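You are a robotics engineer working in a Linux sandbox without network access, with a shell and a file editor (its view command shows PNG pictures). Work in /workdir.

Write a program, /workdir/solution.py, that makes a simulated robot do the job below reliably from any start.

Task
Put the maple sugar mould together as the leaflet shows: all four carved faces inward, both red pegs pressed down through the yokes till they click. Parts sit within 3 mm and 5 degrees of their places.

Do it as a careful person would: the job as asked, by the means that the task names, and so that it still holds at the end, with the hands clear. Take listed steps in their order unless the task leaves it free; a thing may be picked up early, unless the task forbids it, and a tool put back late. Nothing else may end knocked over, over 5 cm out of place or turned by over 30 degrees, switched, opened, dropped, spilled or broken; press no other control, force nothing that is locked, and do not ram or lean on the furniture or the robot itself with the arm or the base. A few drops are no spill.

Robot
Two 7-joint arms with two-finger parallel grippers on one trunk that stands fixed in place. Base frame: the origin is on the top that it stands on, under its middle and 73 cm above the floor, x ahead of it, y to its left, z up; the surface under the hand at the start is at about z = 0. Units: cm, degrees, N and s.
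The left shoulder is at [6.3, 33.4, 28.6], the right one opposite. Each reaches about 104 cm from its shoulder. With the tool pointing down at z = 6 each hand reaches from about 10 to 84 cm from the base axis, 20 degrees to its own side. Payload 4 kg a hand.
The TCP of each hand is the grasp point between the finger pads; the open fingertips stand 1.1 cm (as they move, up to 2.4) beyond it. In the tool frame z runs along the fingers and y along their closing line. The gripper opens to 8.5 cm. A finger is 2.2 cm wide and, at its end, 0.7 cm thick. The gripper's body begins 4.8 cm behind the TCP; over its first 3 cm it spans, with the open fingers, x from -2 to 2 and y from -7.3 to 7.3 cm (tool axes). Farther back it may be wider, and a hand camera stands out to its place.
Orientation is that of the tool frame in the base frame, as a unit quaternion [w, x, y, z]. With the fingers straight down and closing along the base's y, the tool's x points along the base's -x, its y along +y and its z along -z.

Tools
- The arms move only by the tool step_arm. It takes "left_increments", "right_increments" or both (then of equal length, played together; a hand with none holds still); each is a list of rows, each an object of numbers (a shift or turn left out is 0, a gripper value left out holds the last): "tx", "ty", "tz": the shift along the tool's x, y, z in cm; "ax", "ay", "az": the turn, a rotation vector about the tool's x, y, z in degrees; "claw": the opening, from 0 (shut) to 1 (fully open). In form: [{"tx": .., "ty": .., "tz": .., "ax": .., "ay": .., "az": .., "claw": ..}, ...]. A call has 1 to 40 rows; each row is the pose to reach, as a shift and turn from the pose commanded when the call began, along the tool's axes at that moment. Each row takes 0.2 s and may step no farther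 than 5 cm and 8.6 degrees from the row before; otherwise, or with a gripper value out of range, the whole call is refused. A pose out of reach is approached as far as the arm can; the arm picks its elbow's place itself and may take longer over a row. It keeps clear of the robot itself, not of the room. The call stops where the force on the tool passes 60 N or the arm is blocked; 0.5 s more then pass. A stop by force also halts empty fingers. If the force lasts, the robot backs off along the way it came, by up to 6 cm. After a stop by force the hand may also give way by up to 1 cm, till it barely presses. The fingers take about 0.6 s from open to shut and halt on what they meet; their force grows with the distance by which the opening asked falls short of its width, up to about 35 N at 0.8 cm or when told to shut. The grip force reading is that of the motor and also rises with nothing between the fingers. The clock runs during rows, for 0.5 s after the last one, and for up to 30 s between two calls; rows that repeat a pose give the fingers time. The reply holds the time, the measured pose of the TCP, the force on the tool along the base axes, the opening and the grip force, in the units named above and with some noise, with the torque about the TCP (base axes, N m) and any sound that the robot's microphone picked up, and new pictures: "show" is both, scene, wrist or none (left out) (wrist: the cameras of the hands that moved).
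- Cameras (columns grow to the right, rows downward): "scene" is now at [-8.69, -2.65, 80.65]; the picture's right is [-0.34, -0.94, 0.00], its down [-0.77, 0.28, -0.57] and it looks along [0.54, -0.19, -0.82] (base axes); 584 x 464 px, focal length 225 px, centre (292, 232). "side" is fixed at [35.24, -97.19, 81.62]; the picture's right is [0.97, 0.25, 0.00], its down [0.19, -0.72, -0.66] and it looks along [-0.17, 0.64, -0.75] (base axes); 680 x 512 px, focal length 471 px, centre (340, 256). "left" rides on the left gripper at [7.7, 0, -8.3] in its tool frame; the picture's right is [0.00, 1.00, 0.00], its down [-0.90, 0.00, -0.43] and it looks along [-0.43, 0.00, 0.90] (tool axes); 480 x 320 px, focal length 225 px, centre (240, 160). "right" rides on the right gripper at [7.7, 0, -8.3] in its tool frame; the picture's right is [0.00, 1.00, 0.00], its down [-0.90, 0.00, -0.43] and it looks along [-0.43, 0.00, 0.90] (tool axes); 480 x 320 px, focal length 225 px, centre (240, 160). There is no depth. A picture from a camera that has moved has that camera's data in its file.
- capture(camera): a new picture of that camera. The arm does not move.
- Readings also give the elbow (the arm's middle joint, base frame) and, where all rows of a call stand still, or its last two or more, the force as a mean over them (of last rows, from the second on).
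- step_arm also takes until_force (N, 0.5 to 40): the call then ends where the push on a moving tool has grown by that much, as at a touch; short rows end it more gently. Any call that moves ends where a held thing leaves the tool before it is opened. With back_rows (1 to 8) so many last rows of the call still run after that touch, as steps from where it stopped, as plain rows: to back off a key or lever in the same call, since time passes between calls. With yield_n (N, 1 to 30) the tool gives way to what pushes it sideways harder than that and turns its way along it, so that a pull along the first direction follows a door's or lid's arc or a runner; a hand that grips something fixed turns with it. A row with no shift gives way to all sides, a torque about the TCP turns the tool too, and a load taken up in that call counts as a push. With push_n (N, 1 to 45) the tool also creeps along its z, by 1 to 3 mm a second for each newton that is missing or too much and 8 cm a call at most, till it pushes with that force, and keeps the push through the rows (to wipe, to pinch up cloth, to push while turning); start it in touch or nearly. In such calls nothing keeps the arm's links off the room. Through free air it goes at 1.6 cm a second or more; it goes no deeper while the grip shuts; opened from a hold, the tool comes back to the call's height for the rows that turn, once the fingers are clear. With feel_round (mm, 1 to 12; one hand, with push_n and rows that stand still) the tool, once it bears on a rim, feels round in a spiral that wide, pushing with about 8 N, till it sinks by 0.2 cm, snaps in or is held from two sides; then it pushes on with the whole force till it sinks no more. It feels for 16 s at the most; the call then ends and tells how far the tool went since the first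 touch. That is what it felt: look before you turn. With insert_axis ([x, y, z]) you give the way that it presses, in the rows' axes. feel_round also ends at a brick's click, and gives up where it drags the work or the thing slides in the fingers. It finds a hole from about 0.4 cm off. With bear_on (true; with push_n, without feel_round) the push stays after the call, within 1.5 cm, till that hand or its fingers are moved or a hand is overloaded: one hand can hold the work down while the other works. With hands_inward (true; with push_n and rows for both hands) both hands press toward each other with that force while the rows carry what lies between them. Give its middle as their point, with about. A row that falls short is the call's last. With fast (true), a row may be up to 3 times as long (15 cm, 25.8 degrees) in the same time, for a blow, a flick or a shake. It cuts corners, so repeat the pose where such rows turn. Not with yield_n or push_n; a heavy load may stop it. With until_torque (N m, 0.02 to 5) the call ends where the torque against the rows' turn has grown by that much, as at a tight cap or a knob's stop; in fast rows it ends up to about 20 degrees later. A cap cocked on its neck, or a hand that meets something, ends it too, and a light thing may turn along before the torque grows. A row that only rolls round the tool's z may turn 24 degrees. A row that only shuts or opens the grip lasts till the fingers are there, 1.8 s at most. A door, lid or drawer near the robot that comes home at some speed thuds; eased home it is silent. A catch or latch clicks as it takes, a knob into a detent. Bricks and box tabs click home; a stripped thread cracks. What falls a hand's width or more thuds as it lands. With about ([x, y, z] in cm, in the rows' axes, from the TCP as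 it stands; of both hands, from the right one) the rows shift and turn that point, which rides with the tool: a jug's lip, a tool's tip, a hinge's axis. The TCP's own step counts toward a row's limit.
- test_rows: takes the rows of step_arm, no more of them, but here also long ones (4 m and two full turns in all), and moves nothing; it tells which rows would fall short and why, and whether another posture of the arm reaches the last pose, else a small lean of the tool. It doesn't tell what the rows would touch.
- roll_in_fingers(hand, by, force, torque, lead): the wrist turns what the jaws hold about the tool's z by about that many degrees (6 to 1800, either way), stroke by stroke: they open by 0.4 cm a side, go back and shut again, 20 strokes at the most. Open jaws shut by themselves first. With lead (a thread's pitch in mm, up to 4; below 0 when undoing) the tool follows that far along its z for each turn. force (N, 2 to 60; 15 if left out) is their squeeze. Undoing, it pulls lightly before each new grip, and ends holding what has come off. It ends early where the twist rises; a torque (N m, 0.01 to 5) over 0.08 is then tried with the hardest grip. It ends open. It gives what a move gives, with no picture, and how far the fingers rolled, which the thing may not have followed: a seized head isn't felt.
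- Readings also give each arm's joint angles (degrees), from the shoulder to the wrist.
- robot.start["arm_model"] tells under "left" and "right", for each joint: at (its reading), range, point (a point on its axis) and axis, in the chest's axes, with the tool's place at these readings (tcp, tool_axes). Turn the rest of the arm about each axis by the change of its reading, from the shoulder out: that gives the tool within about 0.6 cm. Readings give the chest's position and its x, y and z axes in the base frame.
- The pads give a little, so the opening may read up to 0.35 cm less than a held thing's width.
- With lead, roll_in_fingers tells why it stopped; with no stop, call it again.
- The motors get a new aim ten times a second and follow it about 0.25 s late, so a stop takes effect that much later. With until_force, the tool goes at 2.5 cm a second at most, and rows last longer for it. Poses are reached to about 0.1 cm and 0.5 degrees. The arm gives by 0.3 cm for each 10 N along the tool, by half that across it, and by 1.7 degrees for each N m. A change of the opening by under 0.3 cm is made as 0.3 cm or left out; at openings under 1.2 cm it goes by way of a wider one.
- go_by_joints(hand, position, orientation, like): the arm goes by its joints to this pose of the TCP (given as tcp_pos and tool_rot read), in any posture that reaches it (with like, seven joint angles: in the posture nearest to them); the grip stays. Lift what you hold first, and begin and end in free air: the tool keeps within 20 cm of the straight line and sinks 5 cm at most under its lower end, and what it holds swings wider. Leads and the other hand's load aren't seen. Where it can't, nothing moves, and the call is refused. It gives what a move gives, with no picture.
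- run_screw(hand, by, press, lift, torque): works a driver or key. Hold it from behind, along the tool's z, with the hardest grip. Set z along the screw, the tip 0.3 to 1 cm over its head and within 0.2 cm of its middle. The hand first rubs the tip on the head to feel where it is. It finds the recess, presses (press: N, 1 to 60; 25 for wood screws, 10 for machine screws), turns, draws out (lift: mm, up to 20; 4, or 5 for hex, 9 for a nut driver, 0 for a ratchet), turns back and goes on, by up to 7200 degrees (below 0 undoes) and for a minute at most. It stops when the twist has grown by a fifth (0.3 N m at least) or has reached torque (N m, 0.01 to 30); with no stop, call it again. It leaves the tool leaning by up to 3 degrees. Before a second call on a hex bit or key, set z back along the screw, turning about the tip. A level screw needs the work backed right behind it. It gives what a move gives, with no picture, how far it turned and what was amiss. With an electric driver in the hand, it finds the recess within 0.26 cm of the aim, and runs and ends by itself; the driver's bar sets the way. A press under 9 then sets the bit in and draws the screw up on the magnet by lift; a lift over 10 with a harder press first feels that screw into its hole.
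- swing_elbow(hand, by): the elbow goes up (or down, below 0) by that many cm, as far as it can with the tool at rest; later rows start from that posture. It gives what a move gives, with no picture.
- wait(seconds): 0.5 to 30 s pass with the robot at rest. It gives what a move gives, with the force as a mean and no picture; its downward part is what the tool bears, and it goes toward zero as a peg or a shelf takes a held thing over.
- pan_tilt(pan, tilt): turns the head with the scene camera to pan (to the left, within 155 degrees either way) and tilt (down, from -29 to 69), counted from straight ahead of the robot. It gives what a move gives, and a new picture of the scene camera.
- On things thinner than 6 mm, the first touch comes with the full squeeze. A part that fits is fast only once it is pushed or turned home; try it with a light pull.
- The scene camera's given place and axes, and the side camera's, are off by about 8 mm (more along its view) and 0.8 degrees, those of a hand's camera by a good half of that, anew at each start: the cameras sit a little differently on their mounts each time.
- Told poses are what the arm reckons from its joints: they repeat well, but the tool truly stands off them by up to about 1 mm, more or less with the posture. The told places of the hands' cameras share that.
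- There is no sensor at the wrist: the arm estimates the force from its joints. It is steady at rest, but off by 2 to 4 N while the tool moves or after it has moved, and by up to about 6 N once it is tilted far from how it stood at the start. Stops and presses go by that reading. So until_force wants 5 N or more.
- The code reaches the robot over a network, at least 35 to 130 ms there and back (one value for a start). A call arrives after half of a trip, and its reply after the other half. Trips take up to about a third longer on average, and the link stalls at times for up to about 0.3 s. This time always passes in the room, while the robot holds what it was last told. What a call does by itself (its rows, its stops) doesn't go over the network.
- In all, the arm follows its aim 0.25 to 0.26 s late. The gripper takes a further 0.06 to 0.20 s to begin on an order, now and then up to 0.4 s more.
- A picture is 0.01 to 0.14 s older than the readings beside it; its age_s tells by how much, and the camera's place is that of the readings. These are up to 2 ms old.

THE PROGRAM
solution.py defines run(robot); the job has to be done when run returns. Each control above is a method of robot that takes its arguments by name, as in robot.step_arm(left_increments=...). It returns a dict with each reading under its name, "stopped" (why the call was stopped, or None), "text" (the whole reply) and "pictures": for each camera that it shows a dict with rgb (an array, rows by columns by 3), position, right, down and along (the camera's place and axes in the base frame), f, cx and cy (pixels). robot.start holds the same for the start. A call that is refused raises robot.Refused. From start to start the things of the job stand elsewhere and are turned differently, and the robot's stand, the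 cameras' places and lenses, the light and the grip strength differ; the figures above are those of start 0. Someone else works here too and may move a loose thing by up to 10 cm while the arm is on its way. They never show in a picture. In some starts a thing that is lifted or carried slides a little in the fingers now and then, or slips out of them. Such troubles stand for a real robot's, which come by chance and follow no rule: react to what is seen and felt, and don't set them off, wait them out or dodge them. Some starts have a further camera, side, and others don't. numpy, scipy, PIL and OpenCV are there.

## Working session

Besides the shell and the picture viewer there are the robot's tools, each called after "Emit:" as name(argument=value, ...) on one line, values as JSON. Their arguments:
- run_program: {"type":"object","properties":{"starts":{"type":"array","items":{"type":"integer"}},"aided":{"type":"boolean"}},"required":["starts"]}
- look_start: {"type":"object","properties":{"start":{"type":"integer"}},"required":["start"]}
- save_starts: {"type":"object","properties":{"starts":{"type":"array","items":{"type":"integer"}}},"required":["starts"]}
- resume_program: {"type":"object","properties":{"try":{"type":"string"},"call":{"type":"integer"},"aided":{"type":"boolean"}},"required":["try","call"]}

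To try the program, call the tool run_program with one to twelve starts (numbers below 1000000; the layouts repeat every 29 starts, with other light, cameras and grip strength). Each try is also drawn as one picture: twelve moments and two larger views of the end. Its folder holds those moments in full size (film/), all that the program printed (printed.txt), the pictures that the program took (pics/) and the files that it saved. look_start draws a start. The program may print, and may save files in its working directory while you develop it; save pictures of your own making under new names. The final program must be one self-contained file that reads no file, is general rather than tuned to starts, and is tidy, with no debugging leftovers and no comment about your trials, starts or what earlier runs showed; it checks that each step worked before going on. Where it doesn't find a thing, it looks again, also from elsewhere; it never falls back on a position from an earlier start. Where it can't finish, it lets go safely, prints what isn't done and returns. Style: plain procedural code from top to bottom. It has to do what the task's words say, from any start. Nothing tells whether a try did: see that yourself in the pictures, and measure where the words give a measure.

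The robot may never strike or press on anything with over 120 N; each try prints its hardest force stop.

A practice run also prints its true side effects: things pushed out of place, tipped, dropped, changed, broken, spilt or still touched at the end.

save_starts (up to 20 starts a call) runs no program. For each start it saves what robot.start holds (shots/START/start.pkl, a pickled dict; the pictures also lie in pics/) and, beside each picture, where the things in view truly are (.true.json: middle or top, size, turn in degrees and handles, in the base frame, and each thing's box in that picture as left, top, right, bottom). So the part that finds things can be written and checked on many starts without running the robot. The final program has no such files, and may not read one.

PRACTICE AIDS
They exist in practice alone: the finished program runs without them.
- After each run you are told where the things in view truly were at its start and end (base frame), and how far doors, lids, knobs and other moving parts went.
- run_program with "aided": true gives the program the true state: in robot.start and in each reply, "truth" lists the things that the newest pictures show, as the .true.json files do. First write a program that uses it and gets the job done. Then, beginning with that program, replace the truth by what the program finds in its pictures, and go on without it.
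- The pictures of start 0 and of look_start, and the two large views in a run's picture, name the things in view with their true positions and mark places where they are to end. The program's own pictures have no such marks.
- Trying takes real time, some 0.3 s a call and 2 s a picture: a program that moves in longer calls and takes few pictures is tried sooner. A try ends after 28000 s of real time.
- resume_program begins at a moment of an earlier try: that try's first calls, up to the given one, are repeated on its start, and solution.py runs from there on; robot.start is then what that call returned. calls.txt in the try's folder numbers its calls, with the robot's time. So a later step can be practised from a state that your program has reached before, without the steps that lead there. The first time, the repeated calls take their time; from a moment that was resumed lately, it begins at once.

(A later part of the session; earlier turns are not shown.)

Emit:
run_program(starts=[278,279,280,281,282,283,284,285,286,287,288,289])

```text
start 278: the program ran to its end; ended at 1210 s after 421 calls; force stops 0; side effects: none; picture: runs/032_start278/film.png
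truly, at the start (base frame, cm): mould base middle [30.2, 20.6, 1.1], turned 104.0 degrees; mould side middle [20.5, 44.8, 3.3], turned -61.0 degrees; mould end middle [26.4, -1.1, 3.9], turned -124.0 degrees; notched yoke middle [16.8, 23.2, 1.5], turned 155.0 degrees; mould side middle [38.9, 43.6, 3.3], turned -113.0 degrees; mould end middle [21.0, -21.5, 3.9], turned -122.0 degrees; notched yoke middle [3.9, 12.7, 1.5], turned -88.0 degrees; locking peg middle [32.0, -21.7, 5.3], turned 127.0 degrees; locking peg middle [35.0, -25.7, 5.3], turned 127.0 degrees; leaflet middle [55.6, 48.3, 13.3], turned -91.0 degrees; water pitcher middle [51.2, 12.9, 9.5], turned 120.0 degrees; plastic tumbler middle [54.0, -5.0, 5.3], turned 90.0 degrees; plastic tumbler middle [51.0, -14.0, 5.3], turned 90.0 degrees; peg block middle [33.5, -23.7, 1.6], turned -53.0 degrees; plastic tumbler middle [54.0, -23.0, 5.3], turned 90.0 degrees
truly, at the end (base frame, cm): mould base middle [30.3, 20.1, 1.1], turned 105.0 degrees; mould side middle [27.0, 19.2, 4.7], turned 105.0 degrees; mould end middle [29.0, 24.9, 6.1], turned 15.0 degrees; notched yoke middle [28.4, 27.2, 7.5], turned 105.0 degrees; mould side middle [33.6, 20.9, 4.7], turned -75.0 degrees; mould end middle [31.6, 15.2, 6.1], turned -165.0 degrees; notched yoke middle [32.2, 12.7, 7.5], turned -75.0 degrees; locking peg middle [28.3, 27.2, 6.1], turned 121.0 degrees; locking peg middle [32.2, 12.7, 6.1], turned 106.0 degrees; leaflet middle [55.6, 48.3, 13.3], turned -91.0 degrees; peg block middle [33.4, -23.8, 1.6], turned -53.0 degrees
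The mould is together.

start 279: the program ran to its end; ended at 1547 s after 536 calls; force stops 0; side effects: none; picture: runs/032_start279/film.png
truly, at the start (base frame, cm): mould base middle [26.1, 25.0, 1.1], turned 165.0 degrees; mould side middle [24.4, 50.1, 3.3], turned -86.0 degrees; mould end middle [17.4, -2.6, 3.9], turned -104.0 degrees; notched yoke middle [34.1, 10.9, 1.5], turned -102.0 degrees; mould side middle [33.2, 45.3, 3.3], turned -100.0 degrees; mould end middle [30.9, -18.8, 3.9], turned -86.0 degrees; notched yoke middle [22.0, -20.9, 1.5], turned 121.0 degrees; locking peg middle [41.1, -14.9, 5.3], turned 66.0 degrees; locking peg middle [39.0, -19.5, 5.3], turned 66.0 degrees; water pitcher middle [51.2, 12.9, 9.5], turned 120.0 degrees; leaflet middle [50.5, 48.0, 13.3], turned -89.0 degrees; plastic tumbler middle [54.0, -5.0, 5.3], turned 90.0 degrees; plastic tumbler middle [51.0, -14.0, 5.3], turned 90.0 degrees; peg block middle [40.0, -17.2, 1.6], turned -114.0 degrees; plastic tumbler middle [54.0, -23.0, 5.3], turned 90.0 degrees
truly, at the end (base frame, cm): mould base middle [26.0, 25.0, 1.1], turned 164.0 degrees; mould side middle [25.1, 21.7, 4.7], turned 164.0 degrees; mould end middle [30.8, 23.6, 6.1], turned -106.0 degrees; notched yoke middle [18.8, 27.0, 7.5], turned -16.0 degrees; mould side middle [27.0, 28.2, 4.7], turned -16.0 degrees; mould end middle [21.2, 26.3, 6.1], turned 74.0 degrees; notched yoke middle [33.3, 22.9, 7.5], turned -16.0 degrees; locking peg middle [33.3, 22.9, 6.1], turned -15.0 degrees; locking peg middle [18.8, 27.0, 6.1], turned -16.0 degrees; leaflet middle [50.5, 48.0, 13.3], turned -89.0 degrees
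The mould is together.

start 280: the program ran to its end; ended at 1411 s after 499 calls; force stops 0; side effects: none; picture: runs/032_start280/film.png
truly, at the start (base frame, cm): mould base middle [19.0, 11.1, 1.1], turned 73.0 degrees; mould side middle [20.4, 40.7, 3.3], turned -109.0 degrees; mould end middle [12.5, -11.8, 3.9], turned -106.0 degrees; notched yoke middle [20.2, -24.6, 1.5], turned 111.0 degrees; mould side middle [31.7, 31.2, 3.3], turned -97.0 degrees; mould end middle [27.1, -16.0, 3.9], turned -129.0 degrees; notched yoke middle [31.0, -29.3, 1.5], turned 167.0 degrees; locking peg middle [42.5, -21.4, 5.3], turned 91.0 degrees; locking peg middle [42.5, -26.4, 5.3], turned 91.0 degrees; plastic tumbler middle [51.0, -24.0, 5.3], turned 90.0 degrees; plastic tumbler middle [54.0, -33.0, 5.3], turned 90.0 degrees; water pitcher middle [51.2, 2.9, 9.5], turned 120.0 degrees; peg block middle [42.5, -23.9, 1.6], turned -89.0 degrees; plastic tumbler middle [54.0, -15.0, 5.3], turned 90.0 degrees; leaflet middle [47.5, 40.5, 13.3], turned -94.0 degrees
truly, at the end (base frame, cm): mould base middle [18.9, 11.1, 1.1], turned 73.0 degrees; mould side middle [15.6, 12.1, 4.7], turned 73.0 degrees; mould end middle [17.5, 6.3, 6.1], turned 163.0 degrees; notched yoke middle [21.0, 18.2, 7.5], turned 73.0 degrees; mould side middle [22.1, 10.1, 4.7], turned -107.0 degrees; mould end middle [20.4, 15.9, 6.1], turned -17.0 degrees; notched yoke middle [16.7, 3.9, 7.5], turned -107.0 degrees; locking peg middle [16.8, 3.9, 6.1], turned -17.0 degrees; locking peg middle [21.1, 18.2, 6.1], turned -138.0 degrees; leaflet middle [47.5, 40.5, 13.3], turned -94.0 degrees; plastic tumbler middle [54.0, -33.0, 5.3], turned 90.0 degrees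; peg block middle [42.5, -23.9, 1.6], turned -89.0 degrees
The mould is together.

start 281: the program ran to its end; ended at 1934 s after 641 calls; force stops 0; side effects: none; picture: runs/032_start281/film.png
truly, at the start (base frame, cm): mould base middle [15.2, -3.5, 1.1], turned 94.0 degrees; mould side middle [20.7, 19.5, 3.3], turned -104.0 degrees; mould end middle [28.2, -35.0, 3.9], turned -115.0 degrees; notched yoke middle [30.7, -57.9, 1.5], turned -49.0 degrees; mould side middle [33.9, 21.0, 3.3], turned -76.0 degrees; mould end middle [13.0, -48.3, 3.9], turned -79.0 degrees; notched yoke middle [25.9, -22.3, 1.5], turned -2.0 degrees; locking peg middle [32.7, -43.5, 5.3], turned 99.0 degrees; locking peg middle [33.4, -48.4, 5.3], turned 99.0 degrees; water pitcher middle [51.2, -17.1, 9.5], turned 120.0 degrees; plastic tumbler middle [51.0, -44.0, 5.3], turned 90.0 degrees; plastic tumbler middle [54.0, -53.0, 5.3], turned 90.0 degrees; leaflet middle [48.7, 19.8, 13.3], turned -90.0 degrees; peg block middle [33.0, -45.9, 1.6], turned -81.0 degrees; plastic tumbler middle [54.0, -35.0, 5.3], turned 90.0 degrees
truly, at the end (base frame, cm): mould base middle [15.2, -3.5, 1.1], turned 94.0 degrees; mould side middle [18.6, -3.3, 4.7], turned -86.0 degrees; mould end middle [14.8, 1.4, 6.1], turned 4.0 degrees; notched yoke middle [14.7, 3.9, 7.5], turned 94.0 degrees; mould side middle [11.8, -3.8, 4.7], turned 94.0 degrees; mould end middle [15.5, -8.5, 6.1], turned -176.0 degrees; notched yoke middle [15.7, -11.1, 7.5], turned 94.0 degrees; locking peg middle [15.7, -11.0, 6.1], turned -86.0 degrees; locking peg middle [14.7, 3.9, 6.1], turned -72.0 degrees; cubby 11 door middle [17.9, 77.1, 37.8], turned to 0.0 degrees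 (shut 0.0, open 95.0); cubby 12 door middle [47.9, 77.1, 37.8], turned to 0.0 degrees (shut 0.0, open 95.0); peg block middle [33.0, -45.9, 1.6], turned -81.0 degrees; plastic tumbler middle [51.0, -44.0, 5.3], turned 90.0 degrees; plastic tumbler middle [54.0, -53.0, 5.3], turned 90.0 degrees; plastic tumbler middle [54.0, -35.0, 5.3], turned 90.0 degrees; leaflet middle [48.7, 19.8, 13.3], turned -90.0 degrees
truly, parts that move: cubby 12 door turns from 0 (shut) to 95 (open) degrees: 0 at the start, 0 to 0 on the way, 0 at the end; cubby 11 door turns from 0 (shut) to 95 (open) degrees: 0 at the start, 0 to 0 on the way, 0 at the end; cubby 7 door turns from 0 (shut) to 95 (open) degrees: 0 at the start, 0 to 0 on the way, 0 at the end
The mould is together.

start 282: the program ran to its end; ended at 1600 s after 568 calls; force stops 0; side effects: none; picture: runs/032_start282/film.png
truly, at the start (base frame, cm): mould base middle [24.4, 21.9, 1.1], turned 174.0 degrees; mould side middle [27.1, 41.2, 3.3], turned -82.0 degrees; mould end middle [27.7, 4.8, 3.9], turned -77.0 degrees; notched yoke middle [17.0, 0.3, 1.5], turned -74.0 degrees; mould side middle [34.8, 43.1, 3.3], turned -102.0 degrees; mould end middle [11.8, -13.6, 3.9], turned -77.0 degrees; notched yoke middle [16.5, -20.3, 1.5], turned -173.0 degrees; locking peg middle [31.9, -24.0, 5.3], turned 81.0 degrees; locking peg middle [31.2, -28.9, 5.3], turned 81.0 degrees; leaflet middle [56.4, 50.0, 13.3], turned -92.0 degrees; plastic tumbler middle [51.0, -14.0, 5.3], turned 90.0 degrees; plastic tumbler middle [54.0, -5.0, 5.3], turned 90.0 degrees; plastic tumbler middle [54.0, -23.0, 5.3], turned 90.0 degrees; water pitcher middle [51.2, 12.9, 9.5], turned 120.0 degrees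; peg block middle [31.6, -26.5, 1.6], turned -99.0 degrees
truly, at the end (base frame, cm): mould base middle [24.6, 21.8, 1.1], turned 174.0 degrees; mould side middle [24.3, 18.4, 4.7], turned 174.0 degrees; mould end middle [19.7, 22.4, 6.1], turned 84.0 degrees; notched yoke middle [17.2, 22.5, 7.5], turned 174.0 degrees; mould side middle [25.0, 25.2, 4.7], turned -6.0 degrees; mould end middle [29.6, 21.4, 6.1], turned -96.0 degrees; notched yoke middle [32.1, 21.0, 7.5], turned -6.0 degrees; locking peg middle [17.2, 22.6, 6.1], turned -168.0 degrees; locking peg middle [32.0, 21.0, 6.1], turned -168.0 degrees; leaflet middle [57.5, 50.1, 13.3], turned -89.0 degrees; peg block middle [31.6, -26.5, 1.6], turned -99.0 degrees
The mould is together.

start 283: the program ran to its end; ended at 1033 s after 399 calls; force stops 0; side effects: none; picture: runs/032_start283/film.png
truly, at the start (base frame, cm): mould base middle [27.9, 13.8, 1.1], turned -176.0 degrees; mould side middle [16.7, 36.4, 3.3], turned -113.0 degrees; mould end middle [26.4, -15.6, 3.9], turned -58.0 degrees; notched yoke middle [32.7, -35.0, 1.5], turned -4.0 degrees; mould side middle [36.8, 36.7, 3.3], turned -100.0 degrees; mould end middle [17.5, -26.9, 3.9], turned -79.0 degrees; notched yoke middle [16.0, 1.3, 1.5], turned -96.0 degrees; locking peg middle [37.1, -18.7, 5.3], turned 89.0 degrees; locking peg middle [37.0, -23.7, 5.3], turned 89.0 degrees; leaflet middle [52.8, 41.2, 13.3], turned -90.0 degrees; water pitcher middle [51.2, 2.9, 9.5], turned 120.0 degrees; plastic tumbler middle [54.0, -15.0, 5.3], turned 90.0 degrees; plastic tumbler middle [51.0, -24.0, 5.3], turned 90.0 degrees; peg block middle [37.1, -21.2, 1.6], turned -91.0 degrees; plastic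 tumbler middle [54.0, -33.0, 5.3], turned 90.0 degrees
truly, at the end (base frame, cm): mould base middle [27.9, 13.7, 1.1], turned -176.0 degrees; mould side middle [28.1, 10.2, 4.7], turned -176.0 degrees; mould end middle [32.9, 14.0, 6.1], turned -86.0 degrees; notched yoke middle [35.3, 14.1, 7.5], turned 4.0 degrees; mould side middle [27.6, 17.0, 4.7], turned 4.0 degrees; mould end middle [22.9, 13.3, 6.1], turned 94.0 degrees; notched yoke middle [20.4, 13.1, 7.5], turned -176.0 degrees; locking peg middle [35.3, 14.1, 6.1], turned 4.0 degrees; locking peg middle [20.4, 13.1, 6.1], turned 3.0 degrees; leaflet middle [52.8, 41.2, 13.3], turned -90.0 degrees; plastic tumbler middle [54.0, -33.0, 5.3], turned 90.0 degrees; peg block middle [37.1, -21.2, 1.6], turned -91.0 degrees; plastic tumbler middle [51.0, -24.0, 5.3], turned 90.0 degrees
The mould is together.

start 284: the program ran to its end; ended at 970 s after 383 calls; force stops 0; side effects: none; picture: runs/032_start284/film.png
truly, at the start (base frame, cm): mould base middle [26.4, 15.1, 1.1], turned -88.0 degrees; mould side middle [23.5, 38.1, 3.3], turned -59.0 degrees; mould end middle [14.4, -11.8, 3.9], turned -61.0 degrees; notched yoke middle [16.6, -22.2, 1.5], turned -45.0 degrees; mould side middle [35.8, 30.4, 3.3], turned -90.0 degrees; mould end middle [25.4, -21.8, 3.9], turned -59.0 degrees; notched yoke middle [8.6, 3.2, 1.5], turned 12.0 degrees; locking peg middle [33.8, -25.5, 5.3], turned 93.0 degrees; locking peg middle [34.1, -30.5, 5.3], turned 93.0 degrees; leaflet middle [53.4, 38.8, 13.3], turned -81.0 degrees; water pitcher middle [51.2, 2.9, 9.5], turned 120.0 degrees; plastic tumbler middle [54.0, -15.0, 5.3], turned 90.0 degrees; plastic tumbler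 middle [51.0, -24.0, 5.3], turned 90.0 degrees; peg block middle [33.9, -28.0, 1.6], turned -87.0 degrees; plastic tumbler middle [54.0, -33.0, 5.3], turned 90.0 degrees
truly, at the end (base frame, cm): mould base middle [26.3, 15.0, 1.1], turned -88.0 degrees; mould side middle [23.0, 14.8, 4.7], turned 92.0 degrees; mould end middle [26.2, 20.0, 6.1], turned 2.0 degrees; notched yoke middle [26.5, 7.4, 7.5], turned -88.0 degrees; mould side middle [29.8, 15.0, 4.7], turned -88.0 degrees; mould end middle [26.5, 10.0, 6.1], turned -178.0 degrees; notched yoke middle [26.1, 22.4, 7.5], turned 92.0 degrees; locking peg middle [26.5, 7.4, 6.1], turned 76.0 degrees; locking peg middle [26.1, 22.4, 6.1], turned 92.0 degrees; leaflet middle [53.4, 38.8, 13.3], turned -81.0 degrees; peg block middle [33.9, -28.0, 1.6], turned -87.0 degrees; plastic tumbler middle [54.0, -33.0, 5.3], turned 90.0 degrees
The mould is together.

start 285: the program ran to its end; ended at 955 s after 404 calls; force stops 0; side effects: none; picture: runs/032_start285/film.png
truly, at the start (base frame, cm): mould base middle [18.8, -4.3, 1.1], turned 91.0 degrees; mould side middle [22.4, 32.3, 3.3], turned -125.0 degrees; mould end middle [33.5, -21.4, 3.9], turned -121.0 degrees; notched yoke middle [29.3, -51.9, 1.5], turned -34.0 degrees; mould side middle [31.1, 24.6, 3.3], turned -90.0 degrees; mould end middle [27.1, -37.0, 3.9], turned -57.0 degrees; notched yoke middle [7.1, -15.6, 1.5], turned 27.0 degrees; locking peg middle [37.5, -37.9, 5.3], turned 80.0 degrees; locking peg middle [36.7, -42.8, 5.3], turned 80.0 degrees; water pitcher middle [51.2, -7.1, 9.5], turned 120.0 degrees; plastic tumbler middle [51.0, -34.0, 5.3], turned 90.0 degrees; peg block middle [37.1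, -40.3, 1.6], turned -100.0 degrees; plastic tumbler middle [54.0, -43.0, 5.3], turned 90.0 degrees; plastic tumbler middle [54.0, -25.0, 5.3], turned 90.0 degrees; leaflet middle [51.6, 28.1, 13.3], turned -98.0 degrees
truly, at the end (base frame, cm): mould base middle [18.8, -4.1, 1.1], turned 91.0 degrees; mould side middle [15.4, -4.1, 4.7], turned 91.0 degrees; mould end middle [18.9, -9.1, 6.1], turned -179.0 degrees; notched yoke middle [18.9, -11.6, 7.5], turned 91.0 degrees; mould side middle [22.2, -4.0, 4.7], turned -89.0 degrees; mould end middle [18.8, 0.9, 6.1], turned 1.0 degrees; notched yoke middle [18.8, 3.5, 7.5], turned -89.0 degrees; locking peg middle [18.9, -11.6, 6.1], turned 91.0 degrees; locking peg middle [18.8, 3.5, 6.1], turned 91.0 degrees; peg block middle [37.1, -40.3, 1.6], turned -99.0 degrees; cubby 11 door middle [17.9, 87.1, 37.8], turned to 0.0 degrees (shut 0.0, open 95.0); plastic tumbler middle [54.0, -43.0, 5.3], turned 90.0 degrees; plastic tumbler middle [51.0, -34.0, 5.3], turned 90.0 degrees; leaflet middle [51.6, 28.1, 13.3], turned -98.0 degrees; cubby 12 door middle [47.9, 87.1, 37.8], turned to 0.0 degrees (shut 0.0, open 95.0)
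truly, parts that move: cubby 12 door turns from 0 (shut) to 95 (open) degrees: 0 at the start, 0 to 0 on the way, 0 at the end; cubby 11 door turns from 0 (shut) to 95 (open) degrees: 0 at the start, 0 to 0 on the way, 0 at the end
The mould is together.

start 286: the program ran to its end; ended at 1289 s after 461 calls; force stops 0; side effects: none; picture: runs/032_start286/film.png
truly, at the start (base frame, cm): mould base middle [33.4, 11.5, 1.1], turned -93.0 degrees; mould side middle [14.3, 26.4, 3.3], turned -99.0 degrees; mould end middle [34.6, -18.7, 3.9], turned -63.0 degrees; notched yoke middle [44.3, -28.2, 1.5], turned -177.0 degrees; mould side middle [28.5, 39.2, 3.3], turned -109.0 degrees; mould end middle [19.8, -21.5, 3.9], turned -53.0 degrees; notched yoke middle [26.6, -19.5, 1.5], turned 6.0 degrees; locking peg middle [36.1, -30.6, 5.3], turned 91.0 degrees; locking peg middle [36.2, -35.6, 5.3], turned 91.0 degrees; plastic tumbler middle [51.0, -24.0, 5.3], turned 90.0 degrees; plastic tumbler middle [54.0, -15.0, 5.3], turned 90.0 degrees; water pitcher middle [51.2, 2.9, 9.5], turned 120.0 degrees; plastic tumbler middle [54.0, -33.0, 5.3], turned 90.0 degrees; peg block middle [36.1, -33.1, 1.6], turned -89.0 degrees; leaflet middle [55.9, 41.2, 13.3], turned -90.0 degrees
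truly, at the end (base frame, cm): mould base middle [33.4, 11.3, 1.1], turned -94.0 degrees; mould side middle [30.0, 11.6, 4.7], turned 86.0 degrees; mould end middle [33.1, 6.4, 6.1], turned 176.0 degrees; notched yoke middle [33.9, 18.8, 7.5], turned -94.0 degrees; mould side middle [36.8, 11.1, 4.7], turned -94.0 degrees; mould end middle [33.8, 16.3, 6.1], turned -4.0 degrees; notched yoke middle [32.9, 3.9, 7.5], turned -94.0 degrees; locking peg middle [32.9, 3.9, 6.1], turned 86.0 degrees; locking peg middle [33.9, 18.8, 6.1], turned 86.0 degrees; leaflet middle [55.9, 41.2, 13.3], turned -90.0 degrees; peg block middle [36.2, -33.1, 1.6], turned -89.0 degrees; plastic tumbler middle [54.0, -33.0, 5.3], turned 90.0 degrees; plastic tumbler middle [51.0, -24.0, 5.3], turned 90.0 degrees
The mould is together.

start 287: the program ran to its end; ended at 1028 s after 410 calls; force stops 0; side effects: none; picture: runs/032_start287/film.png
truly, at the start (base frame, cm): mould base middle [24.7, 28.2, 1.1], turned -15.0 degrees; mould side middle [23.8, 50.8, 3.3], turned -105.0 degrees; mould end middle [12.7, 3.5, 3.9], turned -125.0 degrees; notched yoke middle [33.3, 6.8, 1.5], turned 98.0 degrees; mould side middle [35.5, 49.0, 3.3], turned -68.0 degrees; mould end middle [15.7, -4.6, 3.9], turned -83.0 degrees; notched yoke middle [41.0, -33.2, 1.5], turned 87.0 degrees; locking peg middle [38.5, -16.2, 5.3], turned 89.0 degrees; locking peg middle [38.4, -21.2, 5.3], turned 89.0 degrees; plastic tumbler middle [54.0, -5.0, 5.3], turned 90.0 degrees; plastic tumbler middle [51.0, -14.0, 5.3], turned 90.0 degrees; plastic tumbler middle [54.0, -23.0, 5.3], turned 90.0 degrees; water pitcher middle [51.2, 12.9, 9.5], turned 120.0 degrees; leaflet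 middle [54.3, 47.5, 13.3], turned -93.0 degrees; peg block middle [38.5, -18.7, 1.6], turned -91.0 degrees
truly, at the end (base frame, cm): mould base middle [24.8, 28.1, 1.1], turned -15.0 degrees; mould side middle [24.0, 24.7, 4.7], turned 165.0 degrees; mould end middle [20.0, 29.3, 6.1], turned 75.0 degrees; notched yoke middle [17.6, 29.9, 7.5], turned 165.0 degrees; mould side middle [25.7, 31.3, 4.7], turned -15.0 degrees; mould end middle [29.7, 26.8, 6.1], turned -105.0 degrees; notched yoke middle [32.1, 26.1, 7.5], turned 165.0 degrees; locking peg middle [17.6, 29.9, 6.1], turned -14.0 degrees; locking peg middle [32.1, 26.2, 6.1], turned -15.0 degrees; leaflet middle [54.3, 47.5, 13.3], turned -93.0 degrees
The mould is together.

start 288: the program ran to its end; ended at 1012 s after 414 calls; force stops 0; side effects: none; picture: runs/032_start288/film.png
truly, at the start (base frame, cm): mould base middle [14.0, -17.9, 1.1], turned -4.0 degrees; mould side middle [14.6, 1.2, 3.3], turned -97.0 degrees; mould end middle [29.4, -44.4, 3.9], turned -83.0 degrees; notched yoke middle [29.2, -30.3, 1.5], turned 6.0 degrees; mould side middle [27.3, 1.2, 3.3], turned -119.0 degrees; mould end middle [19.0, -54.6, 3.9], turned -110.0 degrees; notched yoke middle [17.1, -38.8, 1.5], turned -18.0 degrees; locking peg middle [36.1, -54.9, 5.3], turned 85.0 degrees; locking peg middle [35.7, -59.9, 5.3], turned 85.0 degrees; plastic tumbler middle [49.0, -58.0, 5.3], turned 90.0 degrees; plastic tumbler middle [46.0, -49.0, 5.3], turned 90.0 degrees; leaflet middle [51.3, 15.3, 13.3], turned -90.0 degrees; water pitcher middle [46.2, -22.1, 9.5], turned 120.0 degrees; peg block middle [35.9, -57.4, 1.6], turned -95.0 degrees; plastic tumbler middle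 [49.0, -40.0, 5.3], turned 90.0 degrees
truly, at the end (base frame, cm): mould base middle [14.0, -17.9, 1.1], turned -4.0 degrees; mould side middle [13.7, -21.3, 4.7], turned 176.0 degrees; mould end middle [19.0, -18.3, 6.1], turned -94.0 degrees; notched yoke middle [6.5, -17.2, 7.5], turned -4.0 degrees; mould side middle [14.2, -14.5, 4.7], turned -4.0 degrees; mould end middle [9.0, -17.5, 6.1], turned 86.0 degrees; notched yoke middle [21.5, -18.4, 7.5], turned 176.0 degrees; locking peg middle [21.4, -18.5, 6.1], turned 175.0 degrees; locking peg middle [6.5, -17.2, 6.1], turned -64.0 degrees; cubby 12 door middle [42.9, 72.1, 37.8], turned to 0.0 degrees (shut 0.0, open 95.0); cubby 11 door middle [12.9, 72.1, 37.8], turned to 0.0 degrees (shut 0.0, open 95.0); plastic tumbler middle [46.0, -49.0, 5.3], turned 90.0 degrees; peg block middle [35.9, -57.4, 1.6], turned -95.0 degrees; plastic tumbler middle [49.0, -58.0, 5.3], turned 90.0 degrees; plastic tumbler middle [49.0, -40.0, 5.3], turned 90.0 degrees; water pitcher middle [46.2, -22.1, 9.5], turned 120.0 degrees
truly, parts that move: cubby 12 door turns from 0 (shut) to 95 (open) degrees: 0 at the start, 0 to 0 on the way, 0 at the end; cubby 11 door turns from 0 (shut) to 95 (open) degrees: 0 at the start, 0 to 0 on the way, 0 at the end
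The mould is together.

start 289: the program ran to its end; ended at 1403 s after 509 calls; force stops 0; side effects: none; picture: runs/032_start289/film.png
truly, at the start (base frame, cm): mould base middle [21.7, 18.8, 1.1], turned -86.0 degrees; mould side middle [19.2, 47.3, 3.3], turned -95.0 degrees; mould end middle [15.2, -9.3, 3.9], turned -99.0 degrees; notched yoke middle [26.8, -1.8, 1.5], turned -26.0 degrees; mould side middle [32.3, 32.0, 3.3], turned -91.0 degrees; mould end middle [20.5, -17.5, 3.9], turned -92.0 degrees; notched yoke middle [15.7, -22.2, 1.5], turned 13.0 degrees; locking peg middle [37.4, -24.9, 5.3], turned 78.0 degrees; locking peg middle [36.4, -29.8, 5.3], turned 78.0 degrees; plastic tumbler middle [46.0, -19.0, 5.3], turned 90.0 degrees; plastic tumbler middle [49.0, -28.0, 5.3], turned 90.0 degrees; plastic tumbler middle [49.0, -10.0, 5.3], turned 90.0 degrees; water pitcher middle [46.2, 7.9, 9.5], turned 120.0 degrees; peg block middle [36.9, -27.4, 1.6], turned -102.0 degrees; leaflet middle [46.5, 43.5, 13.3], turned -87.0 degrees
truly, at the end (base frame, cm): mould base middle [21.7, 18.8, 1.1], turned -87.0 degrees; mould side middle [18.3, 18.6, 4.7], turned 94.0 degrees; mould end middle [21.4, 23.8, 6.1], turned 3.0 degrees; notched yoke middle [21.2, 26.3, 7.5], turned -86.0 degrees; mould side middle [25.1, 19.0, 4.7], turned -86.0 degrees; mould end middle [22.0, 13.9, 6.1], turned -177.0 degrees; notched yoke middle [22.2, 11.3, 7.5], turned -87.0 degrees; locking peg middle [22.1, 11.3, 6.1], turned 94.0 degrees; locking peg middle [21.2, 26.2, 6.1], turned -30.0 degrees; leaflet middle [46.5, 43.5, 13.3], turned -87.0 degrees; peg block middle [36.9, -27.4, 1.6], turned -102.0 degrees; plastic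 tumbler middle [49.0, -28.0, 5.3], turned 90.0 degrees
The mould is together.
```

```bash
cd /workdir && cat dev/why.py; ls runs/032_start282 | head; head -5 runs/032_start282/calls.txt | cut -c1-250; ls runs/032_start282/pics | wc -l
```

```text
# why.py run... : finds the surveys of a final-build try and tiles the pictures before each
import sys,json,glob,numpy as np,cv2
rows=[]
for R in sys.argv[1:]:
    fs=sorted(glob.glob(R+'/pics/*_left.json')+glob.glob(R+'/pics/*_right.json'),key=lambda f:int(f.split('/')[-1].split('_')[0]))
    fs=[f for f in fs if not f.split('/')[-1].startswith('000')]
    J=[json.load(open(f)) for f in fs]
    key=[k for k in J[0] if 'pos' in k][0]
    P=np.array([j[key] for j in J])
    ref=P[:16]
    hit=[np.linalg.norm(ref-p,axis=1).min()<0.6 for p in P]
    starts=[i for i in range(20,len(P)-3) if all(hit[i:i+3]) and not any(hit[i-3:i])]
    print(R,[fs[i].split('/')[-1][:-5] for i in starts])
    for i in starts:
        ims=[]
        for k in (i-3,i-2,i-1):
            im=cv2.resize(cv2.imread(fs[k][:-5]+'.png'),None,fx=.55,fy=.55,interpolation=cv2.INTER_AREA)
            cv2.putText(im,R.split('start')[-1]+' '+fs[k].split('/')[-1][:-5],(3,14),0,.45,(0,255,255),1); ims.append(im)
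        rows.append(np.hstack(ims))
if len(rows)%2: rows.append(rows[0]*0)
h=len(rows)//2
cv2.imwrite('/tmp/a.png',np.hstack([np.vstack(rows[:h]),np.vstack(rows[h:])]))
calls.txt
film
film.png
pics
printed.txt
solution.py
1 1.0 s step_arm
2 2.2 s step_arm
3 16.5 s go_by_joints
4 27.6 s go_by_joints
5 32.3 s go_by_joints
432
```

View /workdir/runs/032_start282/film.png

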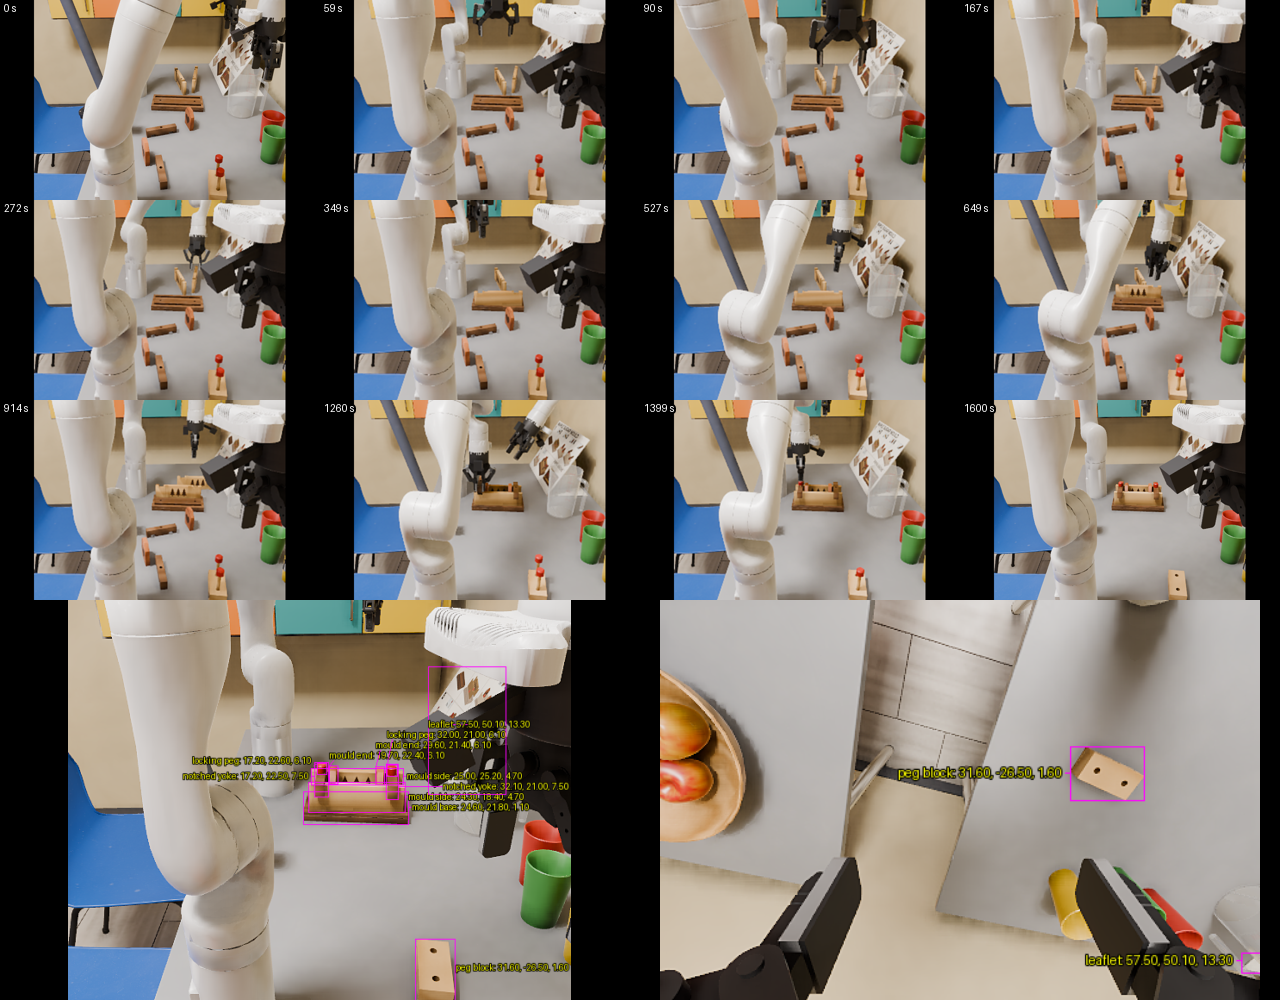

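```bash
cd /workdir && python3 dev/why.py runs/032_start282 runs/032_start281 runs/032_start279; ls runs/032_start282/film; cat dev/tile.py; ls runs/032_start282/pics | grep png | tr '\n' ' ' | cut -c1-3000
```

```text
runs/032_start282 ['133_left', '253_left']
runs/032_start281 ['109_left', '232_left', '351_left', '537_left']
runs/032_start279 ['176_left', '378_left']
00_0s.png
01_59s.png
02_90s.png
03_167s.png
04_272s.png
05_349s.png
06_527s.png
07_649s.png
08_914s.png
09_1260s.png
10_1399s.png
11_1600s.png
import sys,cv2,numpy as np
# tile.py out scale cols [rot] files...
out=sys.argv[1]; sc=float(sys.argv[2]); cols=int(sys.argv[3]); fs=sys.argv[4:]
rot=False
if fs[0]=='rot': rot=True; fs=fs[1:]
ims=[]
for f in fs:
    im=cv2.imread(f)
    if rot: im=im[::-1,::-1]
    im=cv2.resize(im,None,fx=sc,fy=sc,interpolation=cv2.INTER_CUBIC if sc>1 else cv2.INTER_AREA)
    cv2.putText(im,f.split('/')[-1][:-4],(5,18),0,0.55,(0,255,255),1)
    ims.append(im)
H=max(i.shape[0] for i in ims);W=max(i.shape[1] for i in ims)
ims=[cv2.copyMakeBorder(i,0,H-i.shape[0],0,W-i.shape[1],0) for i in ims]
while len(ims)%cols: ims.append(ims[0]*0)
cv2.imwrite(out,np.vstack([np.hstack(ims[i:i+cols]) for i in range(0,len(ims),cols)]))
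000_left.png 000_right.png 000_scene.png 000_side.png 008_left.png 011_left.png 013_left.png 016_left.png 018_left.png 022_left.png 025_left.png 027_left.png 032_right.png 034_right.png 037_right.png 040_right.png 042_right.png 045_right.png 047_right.png 050_right.png 054_left.png 058_left.png 061_left.png 068_right.png 072_right.png 075_right.png 081_left.png 086_right.png 092_left.png 095_left.png 097_left.png 106_left.png 107_right.png 110_left.png 111_right.png 113_left.png 114_right.png 118_left.png 119_right.png 121_left.png 122_right.png 124_left.png 125_right.png 133_left.png 136_left.png 138_left.png 140_left.png 142_left.png 145_left.png 147_left.png 149_left.png 153_right.png 155_right.png 157_right.png 159_right.png 161_right.png 164_right.png 166_right.png 168_right.png 172_left.png 175_left.png 179_left.png 183_right.png 187_right.png 190_right.png 195_right.png 200_right.png 203_right.png 205_right.png 212_right.png 213_left.png 216_right.png 217_left.png 219_right.png 220_left.png 224_right.png 225_left.png 229_left.png 230_right.png 237_right.png 239_right.png 241_right.png 253_left.png 255_left.png 257_left.png 259_left.png 261_left.png 264_left.png 266_left.png 268_left.png 272_right.png 274_right.png 276_right.png 279_right.png 281_right.png 283_right.png 285_right.png 287_right.png 291_left.png 294_left.png 297_left.png 301_right.png 304_right.png 308_right.png 312_right.png 318_left.png 320_left.png 322_left.png 330_left.png 331_right.png 333_left.png 334_right.png 336_left.png 337_right.png 341_left.png 342_right.png 346_left.png 347_right.png 352_right.png 354_right.png 356_right.png 364_right.png 365_left.png 368_right.png 369_left.png 371_right.png 372_left.png 376_right.png 377_left.png 381_left.png 382_right.png 389_left.png 391_left.png 393_left.png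 402_left.png 403_right.png 405_left.png 406_right.png 408_left.png 409_right.png 413_left.png 414_right.png 418_left.png 419_right.png 424_left.png 426_left.png 428_left.png 437_left.png 438_right.png 440_left.png 441_right.png 443_left.png 444_right.png 447_left.png 448_right.png 449_left.png 450_right.png 453_left.png 454_right.png 456_left.png 457_right.png 460_left.png 461_right.png 463_left.png 464_right.png 468_left.png 469_right.png 473_right.png 475_right.png 477_right.png 484_right.png 485_left.png 488_right.png 489_left.png 491_right.png 492_left.png 495_right.png 496_left.png 498_right.png 499_left.png 503_left.png 504_right.png 508_right.png 510_right.png 512_right.png 522_right.png 523_left.png 525_right.png 526_left.png 528_right.png 529_left.png 533_right.png 534_left.png 538_left.png 539_right.png 544_right.png 555_right.png 557_right.png 559_right.png 566_right.png 567_left.png 569_right.png 570_left.png 572_right.png 573_left.png 578_right.png 579_left.png 583_left.png 584_right.png 588_right.png 598_left.png 602_left.png 604_left.png 610_right.png 613_right.png 616_right.png 
```

View /tmp/a.png

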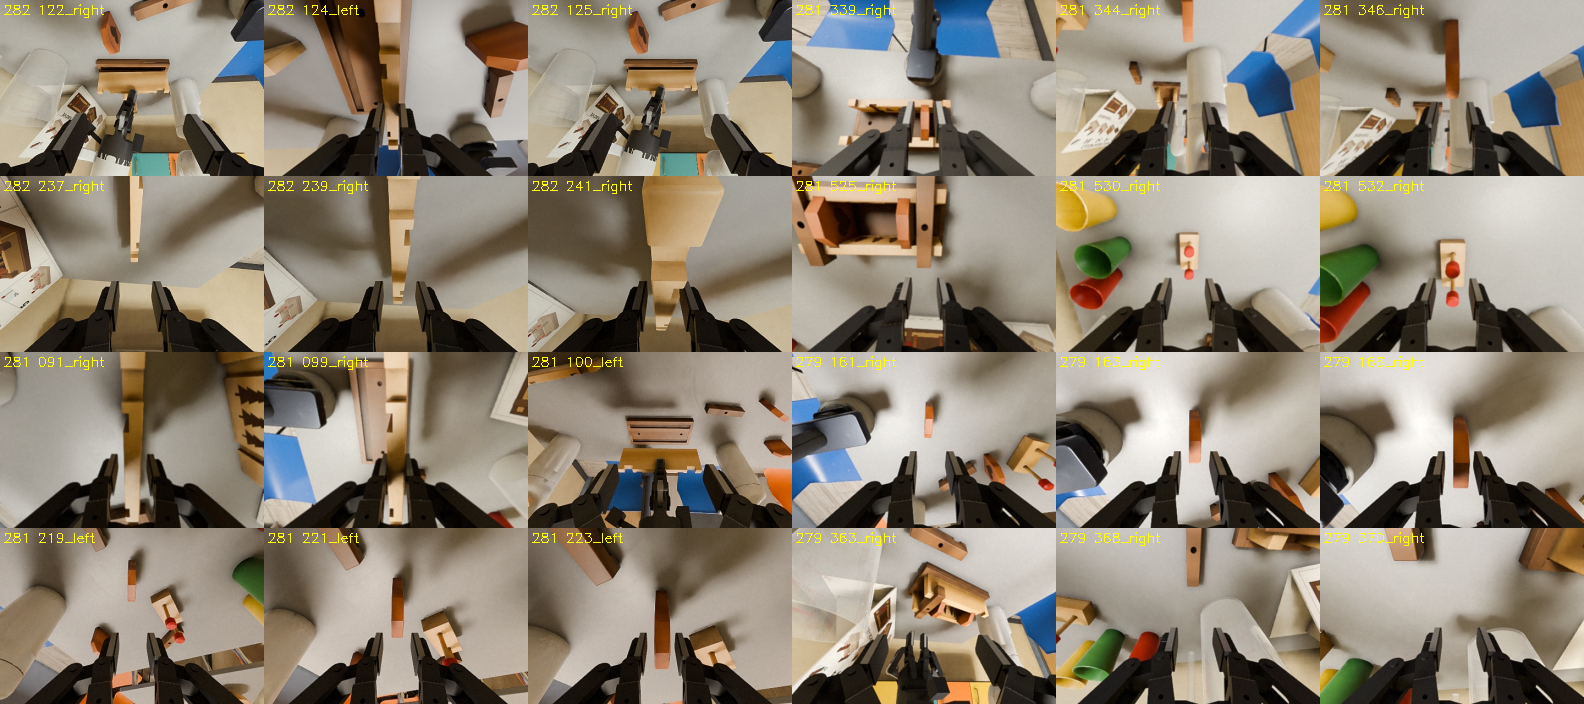

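```bash
cd /workdir/runs/032_start282/pics && python3 ../../../dev/tile.py /tmp/a.png 0.7 5 097_left.png 106_left.png 107_right.png 110_left.png 111_right.png 113_left.png 114_right.png 118_left.png 119_right.png 121_left.png 122_right.png 124_left.png 125_right.png 133_left.png 138_left.png 008_left.png 013_left.png 027_left.png 149_left.png 268_left.png 253_left.png 257_left.png 318_left.png 320_left.png 322_left.png; sed -n '95,130p' ../calls.txt | tr '\n' ';'
```

```text
95 321.3 s capture;96 323.8 s step_arm;97 323.9 s capture;98 324.1 s capture;99 326.2 s step_arm;100 326.3 s capture;101 326.4 s capture;102 328.6 s step_arm;103 330.6 s step_arm;104 333.0 s go_by_joints;105 335.8 s go_by_joints;106 344.1 s go_by_joints;107 345.7 s step_arm;108 345.8 s capture;109 348.6 s go_by_joints;110 348.6 s capture;111 351.4 s go_by_joints;112 351.5 s capture;113 357.7 s go_by_joints;114 357.8 s capture;115 362.6 s go_by_joints;116 362.7 s capture;117 372.7 s go_by_joints;118 372.8 s capture;119 378.0 s go_by_joints;120 378.1 s capture;121 382.6 s go_by_joints;122 382.7 s capture;123 384.1 s go_by_joints;124 398.0 s go_by_joints;125 398.1 s capture;126 400.8 s go_by_joints;127 400.9 s capture;128 403.6 s go_by_joints;129 403.7 s capture;130 409.9 s go_by_joints;
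```

View /tmp/a.png

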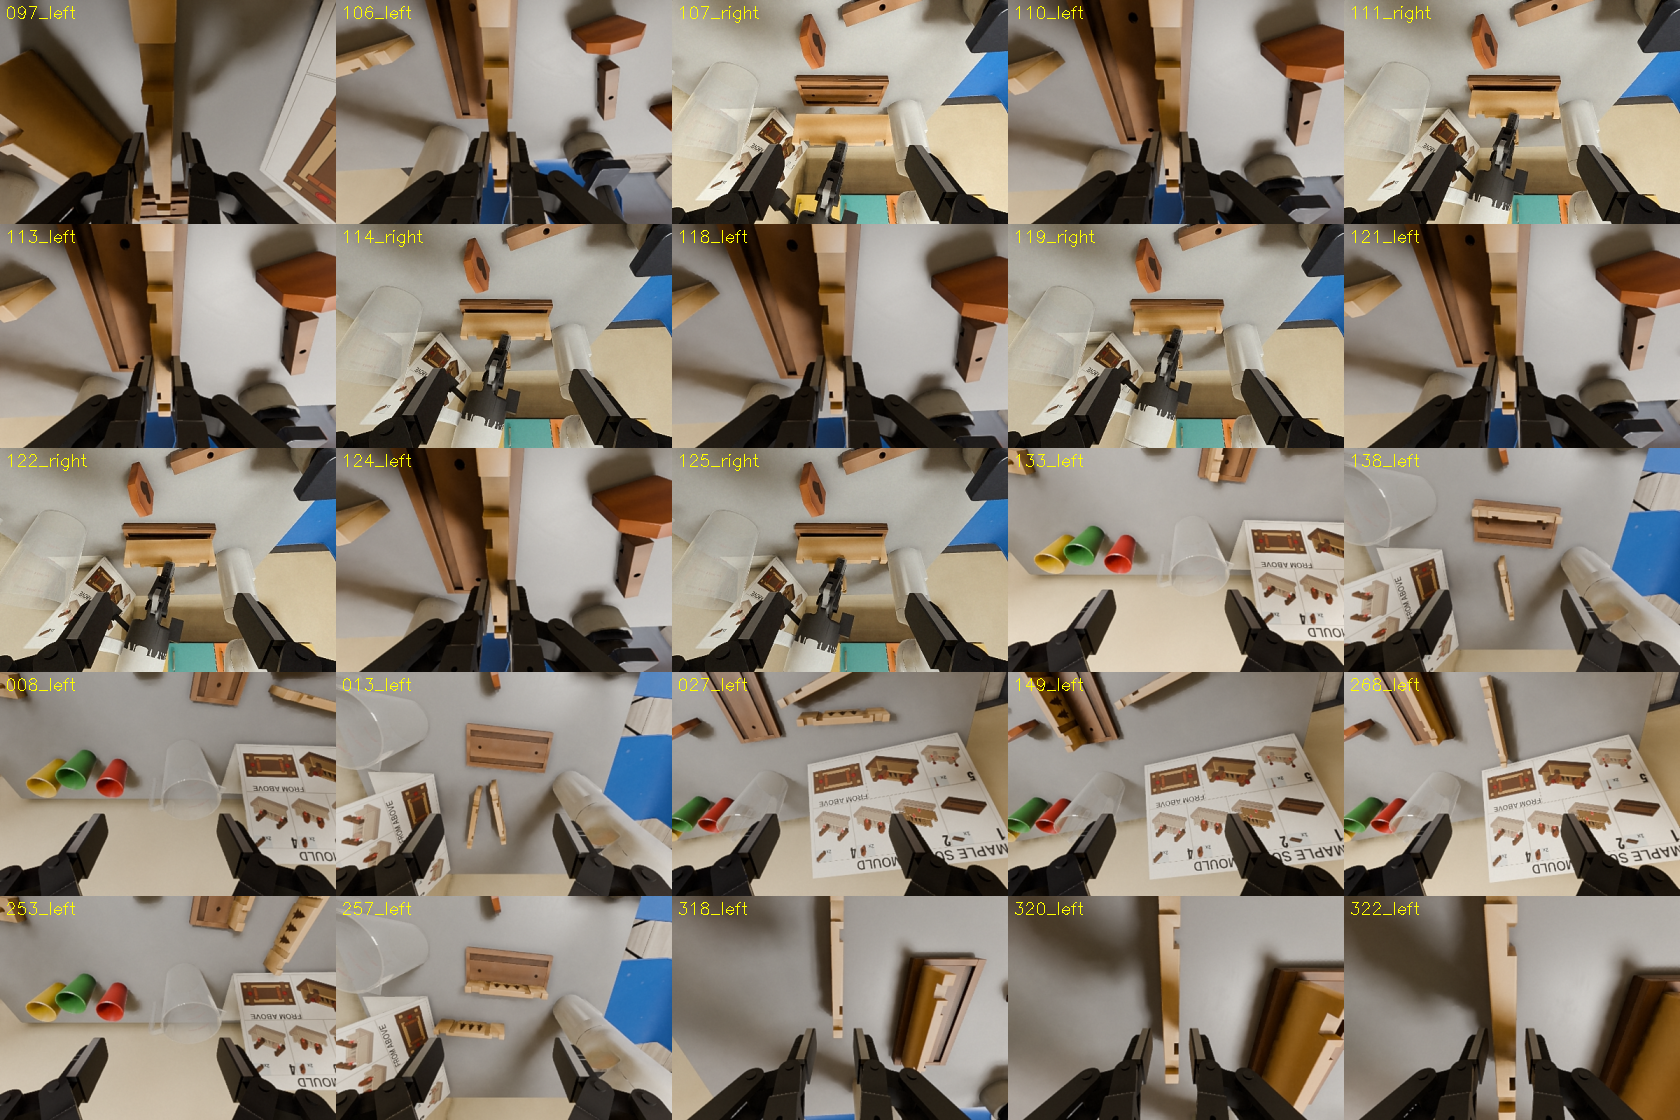

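```bash
cd /workdir && python3 dev/why.py runs/032_start278 runs/032_start280 runs/032_start286 runs/032_start289 runs/032_start283 runs/032_start284 runs/032_start285 runs/032_start287 runs/032_start288; cp /tmp/a.png /tmp/b.png; cd runs/032_start281/pics; ls *.png | awk -F_ '$1>=88 && $1<=112' | tr '\n' ' '; ls *.png | awk -F_ '$1>=340 && $1<=356' | tr '\n' ' '
```

```text
runs/032_start278 ['301_left']
runs/032_start280 ['322_left', '392_left']
runs/032_start286 ['288_left']
runs/032_start289 ['367_left', '470_left']
runs/032_start283 []
runs/032_start284 []
runs/032_start285 []
runs/032_start287 []
runs/032_start288 []
089_right.png 091_right.png 099_right.png 100_left.png 109_left.png 111_left.png 344_right.png 346_right.png 351_left.png 353_left.png 355_left.png 
```

View /tmp/b.png

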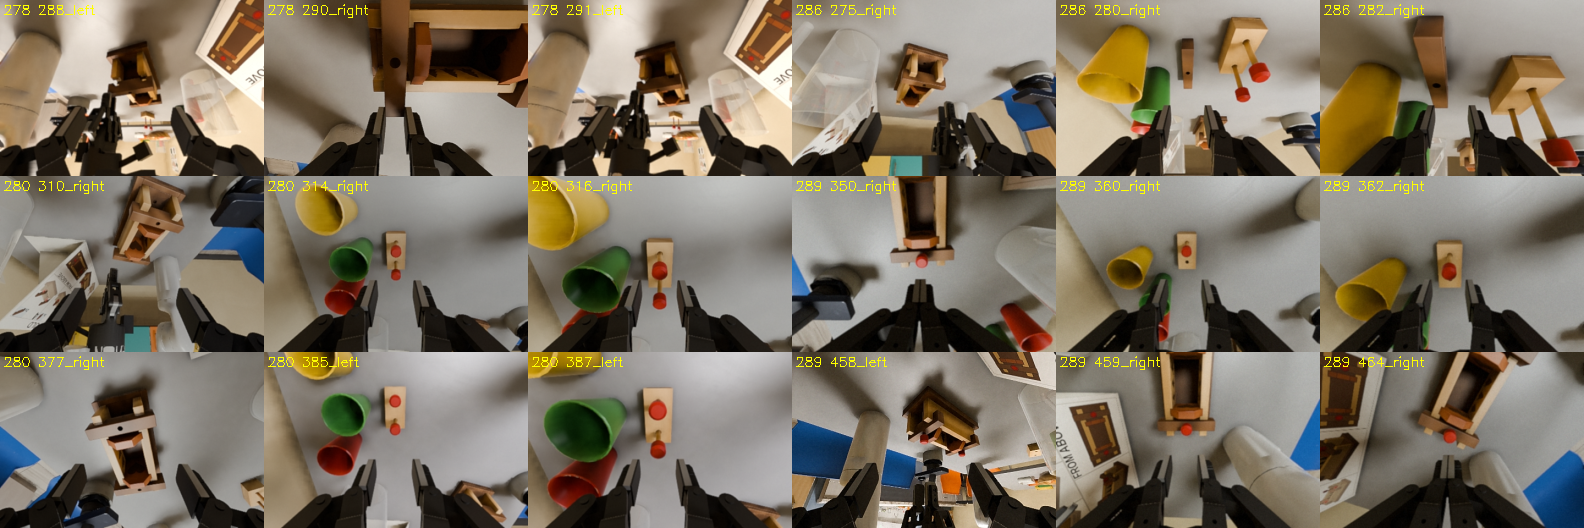

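```bash
cd /workdir/runs && ls 032_start278/pics/*.png | xargs -n1 basename | awk -F_ '$1>=280 && $1<=400' | tr '\n' ' '; python3 ../dev/tile.py /tmp/a.png 0.7 5 032_start278/pics/{287_right,290_right,291_left,301_left}.png $(ls 032_start278/pics/*.png | awk -F/ '{split($3,a,"_"); if (a[1]>=304 && a[1]<=306) print}' | head -1) 032_start281/pics/{099_right,100_left,109_left,111_left}.png $(ls 032_start281/pics/*.png | awk -F/ '{split($3,a,"_"); if (a[1]>=112 && a[1]<=116) print}' | head -1) $(ls 032_start281/pics/*.png | awk -F/ '{split($3,a,"_"); if (a[1]>=232 && a[1]<=262) print}' | sed -n '1p;3p;9p;10p;11p')
```

```text
284_right.png 285_left.png 287_right.png 288_left.png 290_right.png 291_left.png 301_left.png 303_left.png 305_left.png 307_left.png 309_left.png 311_left.png 313_left.png 315_left.png 320_right.png 322_right.png 324_right.png 326_right.png 328_right.png 331_right.png 333_right.png 335_right.png 338_left.png 341_left.png 345_left.png 350_right.png 353_right.png 356_right.png 362_right.png 364_right.png 366_right.png 373_right.png 374_left.png 376_right.png 377_left.png 379_right.png 380_left.png 385_right.png 386_left.png 390_left.png 391_right.png 395_right.png 
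```

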